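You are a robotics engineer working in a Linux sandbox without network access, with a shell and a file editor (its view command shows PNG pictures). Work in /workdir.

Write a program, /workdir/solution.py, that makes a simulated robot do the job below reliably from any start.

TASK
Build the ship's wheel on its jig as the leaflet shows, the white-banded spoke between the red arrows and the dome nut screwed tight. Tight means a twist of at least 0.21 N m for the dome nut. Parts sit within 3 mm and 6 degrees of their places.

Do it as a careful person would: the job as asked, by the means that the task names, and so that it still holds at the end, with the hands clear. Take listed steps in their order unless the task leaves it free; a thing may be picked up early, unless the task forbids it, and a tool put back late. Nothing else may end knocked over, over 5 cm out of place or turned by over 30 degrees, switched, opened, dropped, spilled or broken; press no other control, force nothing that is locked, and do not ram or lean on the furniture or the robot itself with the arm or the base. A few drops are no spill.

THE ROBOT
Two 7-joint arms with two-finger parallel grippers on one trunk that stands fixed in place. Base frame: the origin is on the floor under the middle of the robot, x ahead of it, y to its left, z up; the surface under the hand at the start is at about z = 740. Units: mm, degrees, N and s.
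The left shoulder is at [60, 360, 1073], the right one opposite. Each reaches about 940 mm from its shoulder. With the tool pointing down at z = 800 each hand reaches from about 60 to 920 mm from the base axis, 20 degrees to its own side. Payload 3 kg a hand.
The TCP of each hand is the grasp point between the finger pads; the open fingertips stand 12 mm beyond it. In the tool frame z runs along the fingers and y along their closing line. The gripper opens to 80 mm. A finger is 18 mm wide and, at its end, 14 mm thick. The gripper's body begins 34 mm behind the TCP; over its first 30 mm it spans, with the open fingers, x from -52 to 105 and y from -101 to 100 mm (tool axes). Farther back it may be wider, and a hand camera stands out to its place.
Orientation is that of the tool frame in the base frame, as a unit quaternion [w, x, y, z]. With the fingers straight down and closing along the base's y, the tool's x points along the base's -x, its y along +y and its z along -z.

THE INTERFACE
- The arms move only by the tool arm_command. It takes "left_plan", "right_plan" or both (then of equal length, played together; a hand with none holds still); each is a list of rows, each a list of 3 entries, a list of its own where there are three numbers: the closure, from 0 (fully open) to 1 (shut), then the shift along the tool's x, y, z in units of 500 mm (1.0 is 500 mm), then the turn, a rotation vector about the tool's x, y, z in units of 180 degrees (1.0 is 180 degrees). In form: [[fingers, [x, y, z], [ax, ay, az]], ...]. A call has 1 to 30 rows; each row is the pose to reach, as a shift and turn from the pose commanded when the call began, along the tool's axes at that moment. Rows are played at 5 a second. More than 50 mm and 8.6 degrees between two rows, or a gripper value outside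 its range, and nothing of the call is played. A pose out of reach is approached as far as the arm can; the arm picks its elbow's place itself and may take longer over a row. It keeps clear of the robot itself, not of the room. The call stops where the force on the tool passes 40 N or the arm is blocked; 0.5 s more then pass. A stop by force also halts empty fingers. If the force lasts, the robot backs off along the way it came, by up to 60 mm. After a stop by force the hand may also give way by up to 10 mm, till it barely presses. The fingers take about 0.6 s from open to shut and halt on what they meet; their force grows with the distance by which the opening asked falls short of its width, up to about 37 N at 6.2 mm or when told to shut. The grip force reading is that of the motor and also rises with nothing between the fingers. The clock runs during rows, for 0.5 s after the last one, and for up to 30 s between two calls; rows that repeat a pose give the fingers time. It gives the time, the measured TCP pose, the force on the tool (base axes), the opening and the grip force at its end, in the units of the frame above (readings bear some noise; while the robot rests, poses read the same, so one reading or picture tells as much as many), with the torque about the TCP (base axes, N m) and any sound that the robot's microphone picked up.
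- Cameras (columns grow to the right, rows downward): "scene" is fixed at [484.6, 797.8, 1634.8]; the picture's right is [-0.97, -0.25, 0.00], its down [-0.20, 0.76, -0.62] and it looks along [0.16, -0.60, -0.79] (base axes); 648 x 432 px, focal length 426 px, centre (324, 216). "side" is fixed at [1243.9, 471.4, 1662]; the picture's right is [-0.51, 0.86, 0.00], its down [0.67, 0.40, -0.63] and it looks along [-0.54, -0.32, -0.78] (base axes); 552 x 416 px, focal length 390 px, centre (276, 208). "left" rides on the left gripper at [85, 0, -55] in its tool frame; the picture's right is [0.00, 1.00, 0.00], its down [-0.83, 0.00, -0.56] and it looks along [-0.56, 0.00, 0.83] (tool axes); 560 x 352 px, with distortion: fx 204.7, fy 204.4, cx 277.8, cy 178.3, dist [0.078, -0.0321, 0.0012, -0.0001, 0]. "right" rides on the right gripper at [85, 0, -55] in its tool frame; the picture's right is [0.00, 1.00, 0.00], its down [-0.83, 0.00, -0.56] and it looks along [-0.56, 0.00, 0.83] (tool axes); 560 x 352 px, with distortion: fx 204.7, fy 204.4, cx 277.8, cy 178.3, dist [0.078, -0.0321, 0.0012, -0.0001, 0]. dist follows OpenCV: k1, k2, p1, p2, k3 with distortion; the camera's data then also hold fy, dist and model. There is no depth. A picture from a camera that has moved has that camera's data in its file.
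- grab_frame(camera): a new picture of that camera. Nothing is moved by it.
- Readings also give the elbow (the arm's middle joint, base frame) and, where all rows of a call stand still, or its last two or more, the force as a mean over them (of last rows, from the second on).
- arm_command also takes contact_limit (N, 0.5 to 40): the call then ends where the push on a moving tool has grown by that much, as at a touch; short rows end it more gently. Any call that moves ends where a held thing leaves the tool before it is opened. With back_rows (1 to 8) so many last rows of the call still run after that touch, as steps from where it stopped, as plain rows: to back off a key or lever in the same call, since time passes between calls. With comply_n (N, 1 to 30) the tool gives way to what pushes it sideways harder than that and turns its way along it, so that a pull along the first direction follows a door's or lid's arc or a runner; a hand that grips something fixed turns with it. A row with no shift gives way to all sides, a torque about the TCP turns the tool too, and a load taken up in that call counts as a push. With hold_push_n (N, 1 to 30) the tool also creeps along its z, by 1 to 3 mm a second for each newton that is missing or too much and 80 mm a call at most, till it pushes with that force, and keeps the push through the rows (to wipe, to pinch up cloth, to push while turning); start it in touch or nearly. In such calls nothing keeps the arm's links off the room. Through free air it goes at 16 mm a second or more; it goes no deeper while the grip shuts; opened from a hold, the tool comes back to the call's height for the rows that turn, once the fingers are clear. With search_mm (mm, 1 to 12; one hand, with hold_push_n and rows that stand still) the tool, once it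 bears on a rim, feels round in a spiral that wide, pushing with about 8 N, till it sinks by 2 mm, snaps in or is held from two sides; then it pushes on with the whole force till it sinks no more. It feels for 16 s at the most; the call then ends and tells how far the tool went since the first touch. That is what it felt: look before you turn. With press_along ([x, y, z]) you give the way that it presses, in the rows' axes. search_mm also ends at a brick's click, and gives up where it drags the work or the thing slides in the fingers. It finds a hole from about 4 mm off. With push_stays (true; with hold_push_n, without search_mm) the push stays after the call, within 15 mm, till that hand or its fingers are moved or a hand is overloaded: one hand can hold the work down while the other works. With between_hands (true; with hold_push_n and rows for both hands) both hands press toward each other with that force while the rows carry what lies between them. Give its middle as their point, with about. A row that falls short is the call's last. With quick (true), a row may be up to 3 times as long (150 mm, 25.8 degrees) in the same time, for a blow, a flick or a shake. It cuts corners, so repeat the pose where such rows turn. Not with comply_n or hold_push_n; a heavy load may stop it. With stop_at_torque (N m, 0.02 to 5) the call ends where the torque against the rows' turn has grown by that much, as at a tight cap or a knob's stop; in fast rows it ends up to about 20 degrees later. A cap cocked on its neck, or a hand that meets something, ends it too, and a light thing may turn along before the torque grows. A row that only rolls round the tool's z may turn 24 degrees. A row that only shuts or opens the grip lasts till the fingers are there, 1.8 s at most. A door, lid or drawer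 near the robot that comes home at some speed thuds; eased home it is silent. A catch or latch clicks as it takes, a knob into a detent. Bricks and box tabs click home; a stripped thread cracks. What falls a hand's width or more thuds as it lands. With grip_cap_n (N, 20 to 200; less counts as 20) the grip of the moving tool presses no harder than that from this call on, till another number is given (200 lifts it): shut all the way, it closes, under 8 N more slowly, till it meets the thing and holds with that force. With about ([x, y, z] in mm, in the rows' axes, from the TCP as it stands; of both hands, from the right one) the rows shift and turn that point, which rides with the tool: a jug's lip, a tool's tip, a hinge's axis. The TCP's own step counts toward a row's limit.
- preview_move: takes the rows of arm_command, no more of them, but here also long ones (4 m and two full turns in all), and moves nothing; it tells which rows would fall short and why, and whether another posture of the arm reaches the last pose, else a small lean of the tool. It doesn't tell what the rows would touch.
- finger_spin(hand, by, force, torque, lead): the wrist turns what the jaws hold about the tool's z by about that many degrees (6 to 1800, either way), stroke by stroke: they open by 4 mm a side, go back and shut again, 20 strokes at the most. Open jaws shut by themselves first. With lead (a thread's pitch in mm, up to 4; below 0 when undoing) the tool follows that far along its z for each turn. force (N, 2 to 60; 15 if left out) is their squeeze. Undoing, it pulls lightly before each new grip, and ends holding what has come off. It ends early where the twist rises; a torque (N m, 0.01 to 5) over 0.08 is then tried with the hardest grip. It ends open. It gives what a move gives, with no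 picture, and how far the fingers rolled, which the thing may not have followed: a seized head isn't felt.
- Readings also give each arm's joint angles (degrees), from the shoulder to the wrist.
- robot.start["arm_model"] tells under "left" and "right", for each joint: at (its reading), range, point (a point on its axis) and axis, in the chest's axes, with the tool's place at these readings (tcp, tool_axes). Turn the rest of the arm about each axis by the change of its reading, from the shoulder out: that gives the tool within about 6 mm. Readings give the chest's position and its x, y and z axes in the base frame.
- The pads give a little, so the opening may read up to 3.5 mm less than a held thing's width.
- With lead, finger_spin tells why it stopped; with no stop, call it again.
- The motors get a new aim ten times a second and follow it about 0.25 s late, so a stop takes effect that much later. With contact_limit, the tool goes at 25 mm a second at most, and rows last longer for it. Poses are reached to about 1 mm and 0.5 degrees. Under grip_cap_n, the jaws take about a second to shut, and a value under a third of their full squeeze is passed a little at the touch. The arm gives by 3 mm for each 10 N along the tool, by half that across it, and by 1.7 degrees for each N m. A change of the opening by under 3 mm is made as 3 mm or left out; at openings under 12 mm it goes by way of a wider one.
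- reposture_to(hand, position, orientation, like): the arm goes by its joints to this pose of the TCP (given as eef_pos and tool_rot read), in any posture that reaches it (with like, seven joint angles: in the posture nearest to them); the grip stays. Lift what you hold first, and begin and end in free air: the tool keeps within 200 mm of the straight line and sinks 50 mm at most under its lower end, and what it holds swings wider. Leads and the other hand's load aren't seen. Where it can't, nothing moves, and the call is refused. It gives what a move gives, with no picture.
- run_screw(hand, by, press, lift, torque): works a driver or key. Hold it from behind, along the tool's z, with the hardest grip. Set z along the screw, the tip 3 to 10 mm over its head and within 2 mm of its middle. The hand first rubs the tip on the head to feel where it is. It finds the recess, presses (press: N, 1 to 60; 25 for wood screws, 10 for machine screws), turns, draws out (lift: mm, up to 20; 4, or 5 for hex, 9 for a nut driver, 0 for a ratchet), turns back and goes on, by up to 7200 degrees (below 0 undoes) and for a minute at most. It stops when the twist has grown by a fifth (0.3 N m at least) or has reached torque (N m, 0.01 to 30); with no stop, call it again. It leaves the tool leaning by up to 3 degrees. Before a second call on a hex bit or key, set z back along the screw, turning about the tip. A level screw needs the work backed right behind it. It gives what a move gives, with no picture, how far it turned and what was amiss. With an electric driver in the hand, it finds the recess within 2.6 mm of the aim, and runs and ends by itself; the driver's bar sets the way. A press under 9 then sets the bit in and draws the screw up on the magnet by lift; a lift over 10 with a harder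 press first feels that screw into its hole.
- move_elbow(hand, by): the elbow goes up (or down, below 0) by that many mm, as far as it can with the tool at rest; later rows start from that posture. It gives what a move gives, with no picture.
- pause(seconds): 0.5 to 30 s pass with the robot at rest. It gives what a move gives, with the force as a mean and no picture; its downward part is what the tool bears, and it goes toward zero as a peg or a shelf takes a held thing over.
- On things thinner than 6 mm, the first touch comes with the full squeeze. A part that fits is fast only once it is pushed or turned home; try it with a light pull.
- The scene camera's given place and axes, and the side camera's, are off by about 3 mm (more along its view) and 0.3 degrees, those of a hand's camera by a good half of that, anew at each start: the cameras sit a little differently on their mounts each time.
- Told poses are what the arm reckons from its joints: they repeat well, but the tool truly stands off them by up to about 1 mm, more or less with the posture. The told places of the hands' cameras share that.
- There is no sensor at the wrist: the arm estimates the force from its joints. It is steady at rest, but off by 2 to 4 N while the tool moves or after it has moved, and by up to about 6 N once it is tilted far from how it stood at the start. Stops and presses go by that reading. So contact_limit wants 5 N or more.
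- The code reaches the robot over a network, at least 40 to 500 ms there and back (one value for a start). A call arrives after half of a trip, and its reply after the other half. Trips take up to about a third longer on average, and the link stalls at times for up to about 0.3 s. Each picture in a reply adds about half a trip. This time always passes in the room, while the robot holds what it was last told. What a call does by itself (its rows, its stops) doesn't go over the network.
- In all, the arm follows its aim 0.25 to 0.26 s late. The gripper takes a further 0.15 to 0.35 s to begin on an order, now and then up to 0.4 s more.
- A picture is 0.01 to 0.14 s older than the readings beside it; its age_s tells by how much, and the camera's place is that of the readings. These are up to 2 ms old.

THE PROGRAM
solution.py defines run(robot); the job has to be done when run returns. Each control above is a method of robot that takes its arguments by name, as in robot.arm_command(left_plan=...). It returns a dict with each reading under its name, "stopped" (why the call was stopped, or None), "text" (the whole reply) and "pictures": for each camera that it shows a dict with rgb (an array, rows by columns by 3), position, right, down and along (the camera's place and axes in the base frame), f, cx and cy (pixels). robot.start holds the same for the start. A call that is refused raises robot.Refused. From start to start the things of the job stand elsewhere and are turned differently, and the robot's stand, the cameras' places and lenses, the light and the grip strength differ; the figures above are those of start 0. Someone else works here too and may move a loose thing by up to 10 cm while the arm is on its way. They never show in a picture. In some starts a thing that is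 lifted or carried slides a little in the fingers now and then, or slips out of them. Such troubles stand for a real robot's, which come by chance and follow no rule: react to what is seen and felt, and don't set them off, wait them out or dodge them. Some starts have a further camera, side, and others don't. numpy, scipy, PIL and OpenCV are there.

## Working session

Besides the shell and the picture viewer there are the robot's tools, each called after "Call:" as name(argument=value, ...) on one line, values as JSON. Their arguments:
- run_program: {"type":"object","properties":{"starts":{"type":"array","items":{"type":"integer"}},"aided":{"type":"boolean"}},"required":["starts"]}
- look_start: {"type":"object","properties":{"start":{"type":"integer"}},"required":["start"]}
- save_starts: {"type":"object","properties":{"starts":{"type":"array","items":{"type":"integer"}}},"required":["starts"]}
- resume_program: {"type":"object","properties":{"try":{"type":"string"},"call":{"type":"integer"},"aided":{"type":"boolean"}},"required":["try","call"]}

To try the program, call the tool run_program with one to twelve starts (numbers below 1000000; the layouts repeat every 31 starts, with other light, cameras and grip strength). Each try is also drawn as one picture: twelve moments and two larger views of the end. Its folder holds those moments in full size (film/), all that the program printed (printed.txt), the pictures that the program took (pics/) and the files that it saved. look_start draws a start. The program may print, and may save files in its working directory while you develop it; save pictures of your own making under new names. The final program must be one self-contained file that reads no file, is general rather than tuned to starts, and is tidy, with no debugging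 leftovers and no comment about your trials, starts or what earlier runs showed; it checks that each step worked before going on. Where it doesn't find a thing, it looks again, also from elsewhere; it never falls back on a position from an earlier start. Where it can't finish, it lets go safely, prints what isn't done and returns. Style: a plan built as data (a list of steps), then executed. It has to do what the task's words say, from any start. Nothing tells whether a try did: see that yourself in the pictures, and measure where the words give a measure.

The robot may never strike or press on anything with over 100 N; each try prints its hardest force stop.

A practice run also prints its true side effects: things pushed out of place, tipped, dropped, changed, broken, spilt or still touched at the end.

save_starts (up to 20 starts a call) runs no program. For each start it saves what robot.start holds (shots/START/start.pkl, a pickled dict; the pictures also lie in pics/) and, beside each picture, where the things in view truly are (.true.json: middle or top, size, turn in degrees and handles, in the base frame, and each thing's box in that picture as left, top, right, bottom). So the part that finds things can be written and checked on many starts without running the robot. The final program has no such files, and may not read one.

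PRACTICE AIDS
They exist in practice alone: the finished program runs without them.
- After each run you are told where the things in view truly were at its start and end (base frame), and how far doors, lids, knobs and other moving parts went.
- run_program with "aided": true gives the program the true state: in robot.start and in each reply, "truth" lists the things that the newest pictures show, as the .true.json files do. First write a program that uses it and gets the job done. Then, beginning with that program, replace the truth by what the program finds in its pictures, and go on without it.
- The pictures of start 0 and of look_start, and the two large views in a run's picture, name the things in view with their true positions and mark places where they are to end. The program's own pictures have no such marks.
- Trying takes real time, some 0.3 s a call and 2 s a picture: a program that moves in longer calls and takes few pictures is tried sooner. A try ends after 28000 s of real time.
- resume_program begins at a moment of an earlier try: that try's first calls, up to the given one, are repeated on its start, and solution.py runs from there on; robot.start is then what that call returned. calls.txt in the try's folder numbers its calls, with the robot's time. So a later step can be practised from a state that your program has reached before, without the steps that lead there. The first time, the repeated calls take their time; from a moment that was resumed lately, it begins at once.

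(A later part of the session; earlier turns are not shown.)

View /workdir/v/end053.png

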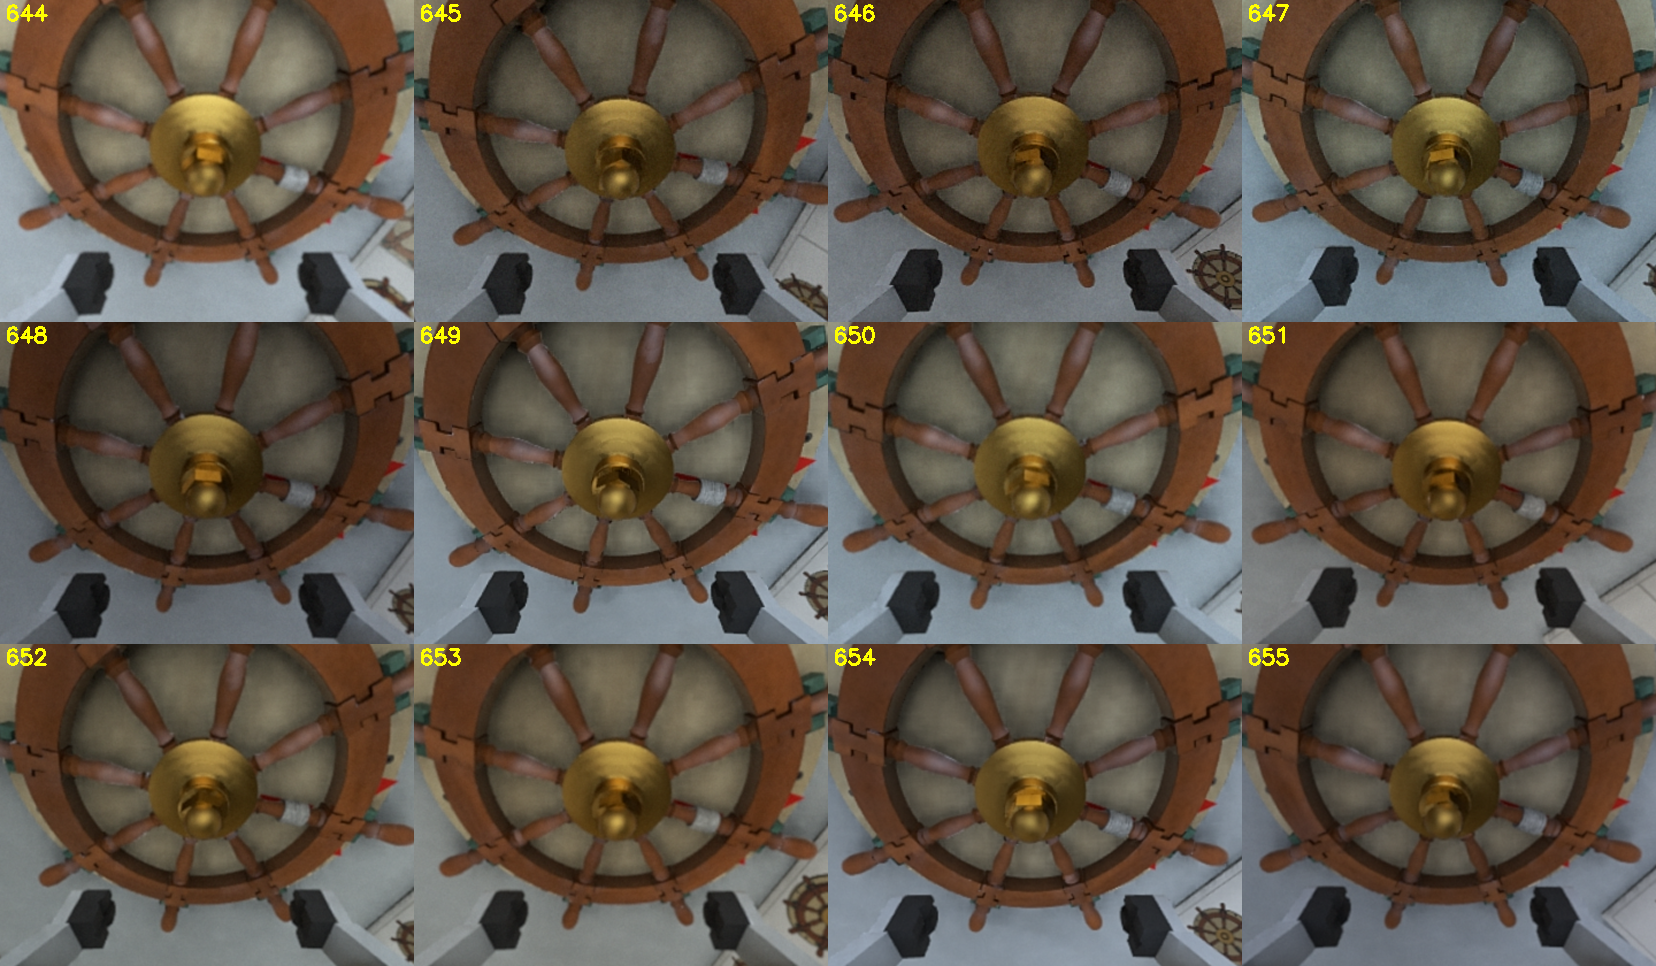

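Call:
run_program(starts=[656,657,658,659,660,661,662,663,664,665])

```text
start 656: the program ran to its end; ended at 893 s after 413 calls; force stops 0; side effects: none; picture: runs/054_start656/film.png
truly, at the start (base frame, mm): wheel hub middle [613.0, -122.0, 758.0], turned 30.0 degrees; wheel spoke middle [530.0, 464.0, 751.0], turned 90.0 degrees; rim segment middle [291.0, -126.0, 750.0], turned 0.0 degrees; wheel spoke middle [397.0, 422.0, 751.0], turned -92.0 degrees; rim segment middle [303.0, -250.0, 750.0], turned -175.0 degrees; king spoke middle [439.0, 464.0, 751.0], turned 90.0 degrees; rim segment middle [412.0, -104.0, 750.0], turned 152.0 degrees; wheel spoke middle [615.0, 501.0, 751.0], turned 90.0 degrees; rim segment middle [374.0, -218.0, 750.0], turned -9.0 degrees; wheel spoke middle [304.0, 462.0, 751.0], turned -90.0 degrees; rim segment middle [402.0, -349.0, 750.0], turned -61.0 degrees; wheel spoke middle [491.0, 456.0, 751.0], turned -90.0 degrees; rim segment middle [461.0, -247.0, 750.0], turned 41.0 degrees; wheel spoke middle [571.0, 424.0, 751.0], turned -88.0 degrees; rim segment middle [514.0, -110.0, 750.0], turned -13.0 degrees; wheel spoke middle [347.0, 468.0, 751.0], turned 92.0 degrees
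truly, at the end (base frame, mm): wheel hub middle [485.0, 120.0, 770.0], turned 0.0 degrees; wheel spoke middle [558.0, 46.0, 763.0], turned -45.0 degrees; rim segment middle [529.0, 228.0, 762.0], turned 68.0 degrees; wheel spoke middle [382.0, 120.0, 763.0], turned -180.0 degrees; rim segment middle [377.0, 76.0, 762.0], turned -158.0 degrees; king spoke middle [589.0, 120.0, 763.0], turned 0.0 degrees; rim segment middle [377.0, 165.0, 762.0], turned 158.0 degrees; wheel spoke middle [485.0, 223.0, 763.0], turned 90.0 degrees; rim segment middle [440.0, 12.0, 762.0], turned -113.0 degrees; wheel spoke middle [412.0, 193.0, 763.0], turned 135.0 degrees; rim segment middle [530.0, 11.0, 762.0], turned -68.0 degrees; wheel spoke middle [411.0, 47.0, 763.0], turned -135.0 degrees; rim segment middle [593.0, 164.0, 762.0], turned 22.0 degrees; wheel spoke middle [485.0, 16.0, 763.0], turned -90.0 degrees; rim segment middle [440.0, 228.0, 762.0], turned 112.0 degrees; wheel spoke middle [559.0, 193.0, 763.0], turned 45.0 degrees
seat the spoke at 180 degrees: the spoke is no longer where it was

start 657: the program ran to its end; ended at 1044 s after 409 calls; force stops 0; side effects: none; picture: runs/054_start657/film.png
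truly, at the start (base frame, mm): wheel hub middle [745.0, -83.0, 758.0], turned -122.0 degrees; wheel spoke middle [630.0, 452.0, 751.0], turned 92.0 degrees; rim segment middle [437.0, -147.0, 750.0], turned 108.0 degrees; wheel spoke middle [492.0, 411.0, 751.0], turned -93.0 degrees; rim segment middle [407.0, -365.0, 750.0], turned -50.0 degrees; king spoke middle [539.0, 464.0, 751.0], turned 90.0 degrees; rim segment middle [725.0, -342.0, 750.0], turned -136.0 degrees; wheel spoke middle [764.0, 469.0, 751.0], turned 99.0 degrees; rim segment middle [396.0, -259.0, 750.0], turned 8.0 degrees; wheel spoke middle [392.0, 432.0, 751.0], turned -94.0 degrees; rim segment middle [583.0, -396.0, 750.0], turned -70.0 degrees; wheel spoke middle [584.0, 431.0, 751.0], turned -90.0 degrees; rim segment middle [487.0, -238.0, 750.0], turned -17.0 degrees; wheel spoke middle [686.0, 403.0, 751.0], turned -89.0 degrees; rim segment middle [608.0, -130.0, 750.0], turned 21.0 degrees; wheel spoke middle [437.0, 460.0, 751.0], turned 91.0 degrees
truly, at the end (base frame, mm): wheel hub middle [585.0, 120.0, 770.0], turned -90.0 degrees; wheel spoke middle [659.0, 193.0, 763.0], turned 45.0 degrees; rim segment middle [541.0, 228.0, 762.0], turned 112.0 degrees; wheel spoke middle [481.0, 119.0, 763.0], turned 180.0 degrees; rim segment middle [540.0, 11.0, 762.0], turned -112.0 degrees; king spoke middle [688.0, 120.0, 763.0], turned 0.0 degrees; rim segment middle [477.0, 164.0, 762.0], turned 158.0 degrees; wheel spoke middle [585.0, 223.0, 763.0], turned 90.0 degrees; rim segment middle [630.0, 228.0, 762.0], turned 68.0 degrees; wheel spoke middle [512.0, 193.0, 763.0], turned 135.0 degrees; rim segment middle [629.0, 12.0, 762.0], turned -68.0 degrees; wheel spoke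 middle [511.0, 47.0, 763.0], turned -135.0 degrees; rim segment middle [693.0, 75.0, 762.0], turned -23.0 degrees; wheel spoke middle [585.0, 17.0, 763.0], turned -90.0 degrees; rim segment middle [694.0, 165.0, 762.0], turned 22.0 degrees; wheel spoke middle [658.0, 47.0, 763.0], turned -45.0 degrees

start 658: the program ran to its end; ended at 1385 s after 545 calls; force stops 0; side effects: none; picture: runs/054_start658/film.png
truly, at the start (base frame, mm): wheel hub middle [738.0, -63.0, 758.0], turned 90.0 degrees; wheel spoke middle [628.0, 487.0, 751.0], turned 94.0 degrees; rim segment middle [471.0, -109.0, 750.0], turned 126.0 degrees; wheel spoke middle [493.0, 456.0, 751.0], turned -89.0 degrees; rim segment middle [400.0, -372.0, 750.0], turned 15.0 degrees; king spoke middle [534.0, 467.0, 751.0], turned 89.0 degrees; rim segment middle [426.0, -289.0, 750.0], turned -79.0 degrees; wheel spoke middle [741.0, 452.0, 751.0], turned 81.0 degrees; rim segment middle [572.0, -366.0, 750.0], turned 50.0 degrees; wheel spoke middle [389.0, 311.0, 751.0], turned -92.0 degrees; rim segment middle [601.0, -82.0, 750.0], turned -110.0 degrees; wheel spoke middle [582.0, 482.0, 751.0], turned -89.0 degrees; rim segment middle [858.0, -158.0, 750.0], turned 101.0 degrees; wheel spoke middle [686.0, 394.0, 751.0], turned -89.0 degrees; rim segment middle [379.0, 22.0, 750.0], turned -172.0 degrees; wheel spoke middle [442.0, 435.0, 751.0], turned 95.0 degrees
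truly, at the end (base frame, mm): wheel hub middle [585.0, 120.0, 770.0], turned 90.0 degrees; wheel spoke middle [658.0, 46.0, 763.0], turned -45.0 degrees; rim segment middle [629.0, 228.0, 762.0], turned 67.0 degrees; wheel spoke middle [483.0, 120.0, 763.0], turned 180.0 degrees; rim segment middle [693.0, 75.0, 762.0], turned -23.0 degrees; king spoke middle [688.0, 120.0, 763.0], turned 0.0 degrees; rim segment middle [630.0, 12.0, 762.0], turned -67.0 degrees; wheel spoke middle [657.0, 193.0, 763.0], turned 45.0 degrees; rim segment middle [541.0, 11.0, 762.0], turned -112.0 degrees; wheel spoke middle [585.0, 16.0, 763.0], turned -90.0 degrees; rim segment middle [692.0, 165.0, 762.0], turned 23.0 degrees; wheel spoke middle [512.0, 193.0, 763.0], turned 135.0 degrees; rim segment middle [477.0, 75.0, 762.0], turned -158.0 degrees; wheel spoke middle [512.0, 46.0, 763.0], turned -135.0 degrees; rim segment middle [540.0, 229.0, 762.0], turned 113.0 degrees; wheel spoke middle [584.0, 224.0, 763.0], turned 90.0 degrees
seat the spoke at 180 degrees: the spoke slipped out of the fingers
seat the segment at 202.5 degrees: the segment slipped out of the fingers
seat the segment at 67.5 degrees: the fingers did not get hold of the segment

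start 659: the program ran to its end; ended at 1019 s after 454 calls; force stops 0; side effects: none; picture: runs/054_start659/film.png
truly, at the start (base frame, mm): wheel hub middle [729.0, -98.0, 758.0], turned 33.0 degrees; wheel spoke middle [631.0, 463.0, 751.0], turned 87.0 degrees; rim segment middle [388.0, -159.0, 750.0], turned 3.0 degrees; wheel spoke middle [491.0, 367.0, 751.0], turned -88.0 degrees; rim segment middle [407.0, -361.0, 750.0], turned -1.0 degrees; king spoke middle [539.0, 414.0, 751.0], turned 90.0 degrees; rim segment middle [463.0, -169.0, 750.0], turned 176.0 degrees; wheel spoke middle [743.0, 397.0, 751.0], turned 95.0 degrees; rim segment middle [473.0, -302.0, 750.0], turned 6.0 degrees; wheel spoke middle [383.0, 313.0, 751.0], turned 81.0 degrees; rim segment middle [529.0, -173.0, 750.0], turned 15.0 degrees; wheel spoke middle [584.0, 386.0, 751.0], turned -90.0 degrees; rim segment middle [505.0, -410.0, 750.0], turned 31.0 degrees; wheel spoke middle [681.0, 385.0, 751.0], turned -88.0 degrees; rim segment middle [624.0, -176.0, 750.0], turned 158.0 degrees; wheel spoke middle [448.0, 414.0, 751.0], turned 90.0 degrees
truly, at the end (base frame, mm): wheel hub middle [585.0, 70.0, 770.0], turned 90.0 degrees; wheel spoke middle [659.0, 143.0, 763.0], turned 45.0 degrees; rim segment middle [694.0, 115.0, 762.0], turned 23.0 degrees; wheel spoke middle [586.0, -34.0, 763.0], turned -90.0 degrees; rim segment middle [630.0, 178.0, 762.0], turned 68.0 degrees; king spoke middle [689.0, 70.0, 763.0], turned 0.0 degrees; rim segment middle [477.0, 25.0, 762.0], turned -157.0 degrees; wheel spoke middle [512.0, 143.0, 763.0], turned 135.0 degrees; rim segment middle [693.0, 26.0, 762.0], turned -23.0 degrees; wheel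 spoke middle [585.0, 173.0, 763.0], turned 90.0 degrees; rim segment middle [630.0, -38.0, 762.0], turned -67.0 degrees; wheel spoke middle [482.0, 70.0, 763.0], turned 180.0 degrees; rim segment middle [477.0, 114.0, 762.0], turned 158.0 degrees; wheel spoke middle [512.0, -3.0, 763.0], turned -135.0 degrees; rim segment middle [541.0, 178.0, 762.0], turned 112.0 degrees; wheel spoke middle [658.0, -3.0, 763.0], turned -45.0 degrees
seat the white-banded spoke at 0 degrees: the fingers did not get hold of the white-banded spoke

start 660: the program ran to its end; ended at 922 s after 435 calls; force stops 0; side effects: none; picture: runs/054_start660/film.png
truly, at the start (base frame, mm): wheel hub middle [676.0, -97.0, 758.0], turned 0.0 degrees; wheel spoke middle [626.0, 447.0, 751.0], turned 90.0 degrees; rim segment middle [382.0, -57.0, 750.0], turned -64.0 degrees; wheel spoke middle [493.0, 436.0, 751.0], turned -90.0 degrees; rim segment middle [398.0, -323.0, 750.0], turned 36.0 degrees; king spoke middle [534.0, 491.0, 751.0], turned 88.0 degrees; rim segment middle [450.0, -154.0, 750.0], turned 38.0 degrees; wheel spoke middle [800.0, 408.0, 751.0], turned 97.0 degrees; rim segment middle [471.0, -273.0, 750.0], turned 0.0 degrees; wheel spoke middle [386.0, 467.0, 751.0], turned -88.0 degrees; rim segment middle [521.0, -133.0, 750.0], turned 1.0 degrees; wheel spoke middle [579.0, 458.0, 751.0], turned -92.0 degrees; rim segment middle [501.0, -372.0, 750.0], turned -72.0 degrees; wheel spoke middle [677.0, 427.0, 751.0], turned -85.0 degrees; rim segment middle [588.0, -164.0, 750.0], turned -15.0 degrees; wheel spoke middle [432.0, 462.0, 751.0], turned 92.0 degrees
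truly, at the end (base frame, mm): wheel hub middle [585.0, 120.0, 770.0], turned 0.0 degrees; wheel spoke middle [658.0, 193.0, 763.0], turned 45.0 degrees; rim segment middle [478.0, 165.0, 762.0], turned 158.0 degrees; wheel spoke middle [512.0, 47.0, 763.0], turned -135.0 degrees; rim segment middle [477.0, 75.0, 762.0], turned -157.0 degrees; king spoke middle [689.0, 120.0, 763.0], turned 0.0 degrees; rim segment middle [540.0, 228.0, 762.0], turned 113.0 degrees; wheel spoke middle [585.0, 223.0, 763.0], turned 90.0 degrees; rim segment middle [693.0, 75.0, 762.0], turned -23.0 degrees; wheel spoke middle [512.0, 193.0, 763.0], turned 135.0 degrees; rim segment middle [629.0, 228.0, 762.0], turned 68.0 degrees; wheel spoke middle [658.0, 47.0, 763.0], turned -45.0 degrees; rim segment middle [630.0, 12.0, 762.0], turned -68.0 degrees; wheel spoke middle [482.0, 120.0, 763.0], turned -180.0 degrees; rim segment middle [693.0, 165.0, 762.0], turned 23.0 degrees; wheel spoke middle [586.0, 17.0, 763.0], turned -90.0 degrees
seat the spoke at 180 degrees: the fingers did not get hold of the spoke

start 661: the program ran to its end; ended at 1098 s after 473 calls; force stops 0; side effects: none; picture: runs/054_start661/film.png
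truly, at the start (base frame, mm): wheel hub middle [667.0, -136.0, 758.0], turned -90.0 degrees; wheel spoke middle [629.0, 473.0, 751.0], turned 94.0 degrees; rim segment middle [404.0, -122.0, 750.0], turned 7.0 degrees; wheel spoke middle [491.0, 403.0, 751.0], turned -87.0 degrees; rim segment middle [399.0, -274.0, 750.0], turned -2.0 degrees; king spoke middle [537.0, 441.0, 751.0], turned 87.0 degrees; rim segment middle [475.0, -122.0, 750.0], turned 11.0 degrees; wheel spoke middle [718.0, 357.0, 751.0], turned 87.0 degrees; rim segment middle [580.0, -386.0, 750.0], turned -167.0 degrees; wheel spoke middle [400.0, 400.0, 751.0], turned -83.0 degrees; rim segment middle [542.0, -154.0, 750.0], turned -3.0 degrees; wheel spoke middle [584.0, 436.0, 751.0], turned -90.0 degrees; rim segment middle [631.0, -273.0, 750.0], turned -36.0 degrees; wheel spoke middle [675.0, 436.0, 751.0], turned -90.0 degrees; rim segment middle [592.0, -135.0, 750.0], turned 3.0 degrees; wheel spoke middle [448.0, 464.0, 751.0], turned 90.0 degrees
truly, at the end (base frame, mm): wheel hub middle [585.0, 120.0, 770.0], turned -90.0 degrees; wheel spoke middle [512.0, 192.0, 763.0], turned 135.0 degrees; rim segment middle [476.0, 164.0, 762.0], turned 158.0 degrees; wheel spoke middle [585.0, 17.0, 763.0], turned -90.0 degrees; rim segment middle [630.0, 12.0, 762.0], turned -68.0 degrees; king spoke middle [687.0, 120.0, 763.0], turned 0.0 degrees; rim segment middle [540.0, 228.0, 762.0], turned 114.0 degrees; wheel spoke middle [658.0, 47.0, 763.0], turned -45.0 degrees; rim segment middle [477.0, 75.0, 762.0], turned -157.0 degrees; wheel spoke middle [658.0, 193.0, 763.0], turned 45.0 degrees; rim segment middle [692.0, 166.0, 762.0], turned 22.0 degrees; wheel spoke middle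 [512.0, 47.0, 763.0], turned -135.0 degrees; rim segment middle [692.0, 75.0, 762.0], turned -22.0 degrees; wheel spoke middle [481.0, 119.0, 763.0], turned 180.0 degrees; rim segment middle [629.0, 229.0, 762.0], turned 68.0 degrees; wheel spoke middle [584.0, 224.0, 763.0], turned 90.0 degrees
seat the spoke at 90 degrees: the spoke slipped out of the fingers
seat the spoke at 270 degrees: the spoke slipped out of the fingers

start 662: the program ran to its end; ended at 933 s after 414 calls; force stops 0; side effects: none; picture: runs/054_start662/film.png
truly, at the start (base frame, mm): wheel hub middle [813.0, -140.0, 758.0], turned 42.0 degrees; wheel spoke middle [731.0, 404.0, 751.0], turned 92.0 degrees; rim segment middle [498.0, -24.0, 750.0], turned 20.0 degrees; wheel spoke middle [593.0, 436.0, 751.0], turned -90.0 degrees; rim segment middle [506.0, -318.0, 750.0], turned -176.0 degrees; king spoke middle [638.0, 408.0, 751.0], turned 95.0 degrees; rim segment middle [539.0, -135.0, 750.0], turned -2.0 degrees; wheel spoke middle [884.0, 490.0, 751.0], turned 89.0 degrees; rim segment middle [572.0, -250.0, 750.0], turned 8.0 degrees; wheel spoke middle [488.0, 468.0, 751.0], turned -91.0 degrees; rim segment middle [601.0, -135.0, 750.0], turned -8.0 degrees; wheel spoke middle [684.0, 436.0, 751.0], turned -90.0 degrees; rim segment middle [627.0, -266.0, 750.0], turned -1.0 degrees; wheel spoke middle [812.0, 469.0, 751.0], turned -109.0 degrees; rim segment middle [715.0, -124.0, 750.0], turned -8.0 degrees; wheel spoke middle [535.0, 466.0, 751.0], turned 91.0 degrees
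truly, at the end (base frame, mm): wheel hub middle [685.0, 120.0, 770.0], turned 90.0 degrees; wheel spoke middle [685.0, 224.0, 763.0], turned 90.0 degrees; rim segment middle [729.0, 229.0, 762.0], turned 67.0 degrees; wheel spoke middle [684.0, 16.0, 763.0], turned -90.0 degrees; rim segment middle [577.0, 75.0, 762.0], turned -158.0 degrees; king spoke middle [788.0, 120.0, 763.0], turned 0.0 degrees; rim segment middle [793.0, 166.0, 762.0], turned 23.0 degrees; wheel spoke middle [612.0, 193.0, 763.0], turned 135.0 degrees; rim segment middle [577.0, 164.0, 762.0], turned 157.0 degrees; wheel spoke middle [611.0, 47.0, 763.0], turned -135.0 degrees; rim segment middle [794.0, 76.0, 762.0], turned -22.0 degrees; wheel spoke middle [758.0, 47.0, 763.0], turned -45.0 degrees; rim segment middle [640.0, 228.0, 762.0], turned 113.0 degrees; wheel spoke middle [581.0, 120.0, 763.0], turned -180.0 degrees; rim segment middle [729.0, 11.0, 762.0], turned -68.0 degrees; wheel spoke middle [757.0, 193.0, 763.0], turned 45.0 degrees

start 663: the program ran to its end; ended at 1007 s after 426 calls; force stops 0; side effects: none; picture: runs/054_start663/film.png
truly, at the start (base frame, mm): wheel hub middle [704.0, -162.0, 758.0], turned -164.0 degrees; wheel spoke middle [677.0, 484.0, 751.0], turned 94.0 degrees; rim segment middle [426.0, -238.0, 750.0], turned 52.0 degrees; wheel spoke middle [547.0, 468.0, 751.0], turned -90.0 degrees; rim segment middle [603.0, -288.0, 750.0], turned 156.0 degrees; king spoke middle [590.0, 482.0, 751.0], turned 93.0 degrees; rim segment middle [519.0, -121.0, 750.0], turned 2.0 degrees; wheel spoke middle [801.0, 446.0, 751.0], turned 110.0 degrees; rim segment middle [538.0, -252.0, 750.0], turned -4.0 degrees;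 wheel spoke middle [440.0, 422.0, 751.0], turned -97.0 degrees; rim segment middle [600.0, -147.0, 750.0], turned 14.0 degrees; wheel spoke middle [634.0, 436.0, 751.0], turned -90.0 degrees; rim segment middle [508.0, -348.0, 750.0], turned -48.0 degrees; wheel spoke middle [725.0, 435.0, 751.0], turned -93.0 degrees; rim segment middle [826.0, -115.0, 750.0], turned 30.0 degrees; wheel spoke middle [503.0, 469.0, 751.0], turned 91.0 degrees
truly, at the end (base frame, mm): wheel hub middle [635.0, 120.0, 770.0], turned -180.0 degrees; wheel spoke middle [634.0, 16.0, 763.0], turned -90.0 degrees; rim segment middle [743.0, 76.0, 762.0], turned -23.0 degrees; wheel spoke middle [561.0, 47.0, 763.0], turned -135.0 degrees; rim segment middle [526.0, 165.0, 762.0], turned 158.0 degrees; king spoke middle [738.0, 121.0, 763.0], turned 0.0 degrees; rim segment middle [743.0, 166.0, 762.0], turned 23.0 degrees; wheel spoke middle [634.0, 224.0, 763.0], turned 90.0 degrees; rim segment middle [679.0, 12.0, 762.0], turned -67.0 degrees; wheel spoke middle [561.0, 193.0, 763.0], turned 135.0 degrees; rim segment middle [679.0, 229.0, 762.0], turned 67.0 degrees; wheel spoke middle [708.0, 47.0, 763.0], turned -45.0 degrees; rim segment middle [589.0, 12.0, 762.0], turned -112.0 degrees; wheel spoke middle [531.0, 120.0, 763.0], turned -180.0 degrees; rim segment middle [590.0, 229.0, 762.0], turned 113.0 degrees; wheel spoke middle [708.0, 194.0, 763.0], turned 45.0 degrees
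seat the spoke at 180 degrees: the spoke is no longer where it was

start 664: the program ran to its end; ended at 1105 s after 458 calls; force stops 0; side effects: none; picture: runs/054_start664/film.png
truly, at the start (base frame, mm): wheel hub middle [631.0, -90.0, 758.0], turned -5.0 degrees; wheel spoke middle [529.0, 488.0, 751.0], turned 91.0 degrees; rim segment middle [320.0, -152.0, 750.0], turned 4.0 degrees; wheel spoke middle [387.0, 411.0, 751.0], turned -89.0 degrees; rim segment middle [414.0, -392.0, 750.0], turned 139.0 degrees; king spoke middle [436.0, 508.0, 751.0], turned 93.0 degrees; rim segment middle [384.0, -123.0, 750.0], turned -13.0 degrees; wheel spoke middle [641.0, 353.0, 751.0], turned 88.0 degrees; rim segment middle [538.0, -299.0, 750.0], turned -27.0 degrees; wheel spoke middle [284.0, 482.0, 751.0], turned -91.0 degrees; rim segment middle [574.0, -191.0, 750.0], turned 103.0 degrees; wheel spoke middle [487.0, 461.0, 751.0], turned -91.0 degrees; rim segment middle [413.0, -246.0, 750.0], turned -5.0 degrees; wheel spoke middle [589.0, 367.0, 751.0], turned -86.0 degrees; rim segment middle [482.0, -109.0, 750.0], turned -1.0 degrees; wheel spoke middle [336.0, 505.0, 751.0], turned 82.0 degrees
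truly, at the end (base frame, mm): wheel hub middle [485.0, 120.0, 770.0], turned 0.0 degrees; wheel spoke middle [558.0, 193.0, 763.0], turned 45.0 degrees; rim segment middle [529.0, 228.0, 762.0], turned 68.0 degrees; wheel spoke middle [382.0, 120.0, 763.0], turned -180.0 degrees; rim segment middle [377.0, 74.0, 762.0], turned -158.0 degrees; king spoke middle [588.0, 120.0, 763.0], turned -1.0 degrees; rim segment middle [440.0, 227.0, 762.0], turned 113.0 degrees; wheel spoke middle [485.0, 223.0, 763.0], turned 91.0 degrees; rim segment middle [593.0, 74.0, 762.0], turned -22.0 degrees; wheel spoke middle [412.0, 193.0, 763.0], turned 135.0 degrees; rim segment middle [377.0, 164.0, 762.0], turned 158.0 degrees; wheel spoke middle [485.0, 16.0, 763.0], turned -90.0 degrees; rim segment middle [529.0, 11.0, 762.0], turned -68.0 degrees; wheel spoke middle [558.0, 46.0, 763.0], turned -45.0 degrees; rim segment middle [593.0, 165.0, 762.0], turned 22.0 degrees; wheel spoke middle [412.0, 46.0, 763.0], turned -135.0 degrees
seat the spoke at 270 degrees: the spoke is no longer where it was

start 665: the program ran to its end; ended at 1084 s after 416 calls; force stops 0; side effects: none; picture: runs/054_start665/film.png
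truly, at the start (base frame, mm): wheel hub middle [832.0, -135.0, 758.0], turned 176.0 degrees; wheel spoke middle [733.0, 392.0, 751.0], turned 88.0 degrees; rim segment middle [507.0, -235.0, 750.0], turned 23.0 degrees; wheel spoke middle [588.0, 378.0, 751.0], turned -90.0 degrees; rim segment middle [509.0, -334.0, 750.0], turned 127.0 degrees; king spoke middle [641.0, 421.0, 751.0], turned 86.0 degrees; rim segment middle [686.0, -212.0, 750.0], turned -13.0 degrees; wheel spoke middle [867.0, 375.0, 751.0], turned 57.0 degrees; rim segment middle [572.0, -417.0, 750.0], turned 79.0 degrees; wheel spoke middle [485.0, 381.0, 751.0], turned -88.0 degrees; rim segment middle [621.0, -159.0, 750.0], turned -9.0 degrees; wheel spoke middle [693.0, 387.0, 751.0], turned -90.0 degrees; rim segment middle [645.0, -313.0, 750.0], turned 3.0 degrees; wheel spoke middle [775.0, 386.0, 751.0], turned -90.0 degrees; rim segment middle [776.0, -258.0, 750.0], turned 61.0 degrees; wheel spoke middle [541.0, 350.0, 751.0], turned 96.0 degrees
truly, at the end (base frame, mm): wheel hub middle [685.0, 70.0, 770.0], turned 180.0 degrees; wheel spoke middle [759.0, 143.0, 763.0], turned 45.0 degrees; rim segment middle [793.0, 26.0, 762.0], turned -23.0 degrees; wheel spoke middle [611.0, -3.0, 763.0], turned -135.0 degrees; rim segment middle [577.0, 25.0, 762.0], turned -157.0 degrees; king spoke middle [789.0, 70.0, 763.0], turned 0.0 degrees; rim segment middle [793.0, 115.0, 762.0], turned 22.0 degrees; wheel spoke middle [758.0, -3.0, 763.0], turned -45.0 degrees; rim segment middle [577.0, 114.0, 762.0], turned 158.0 degrees; wheel spoke middle [685.0, -33.0, 763.0], turned -90.0 degrees; rim segment middle [730.0, 178.0, 762.0], turned 68.0 degrees; wheel spoke middle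 [612.0, 142.0, 763.0], turned 135.0 degrees; rim segment middle [729.0, -38.0, 762.0], turned -67.0 degrees; wheel spoke middle [581.0, 69.0, 763.0], turned -180.0 degrees; rim segment middle [641.0, 178.0, 762.0], turned 113.0 degrees; wheel spoke middle [685.0, 174.0, 763.0], turned 90.0 degrees
seat the spoke at 180 degrees: the fingers did not get hold of the spoke
```

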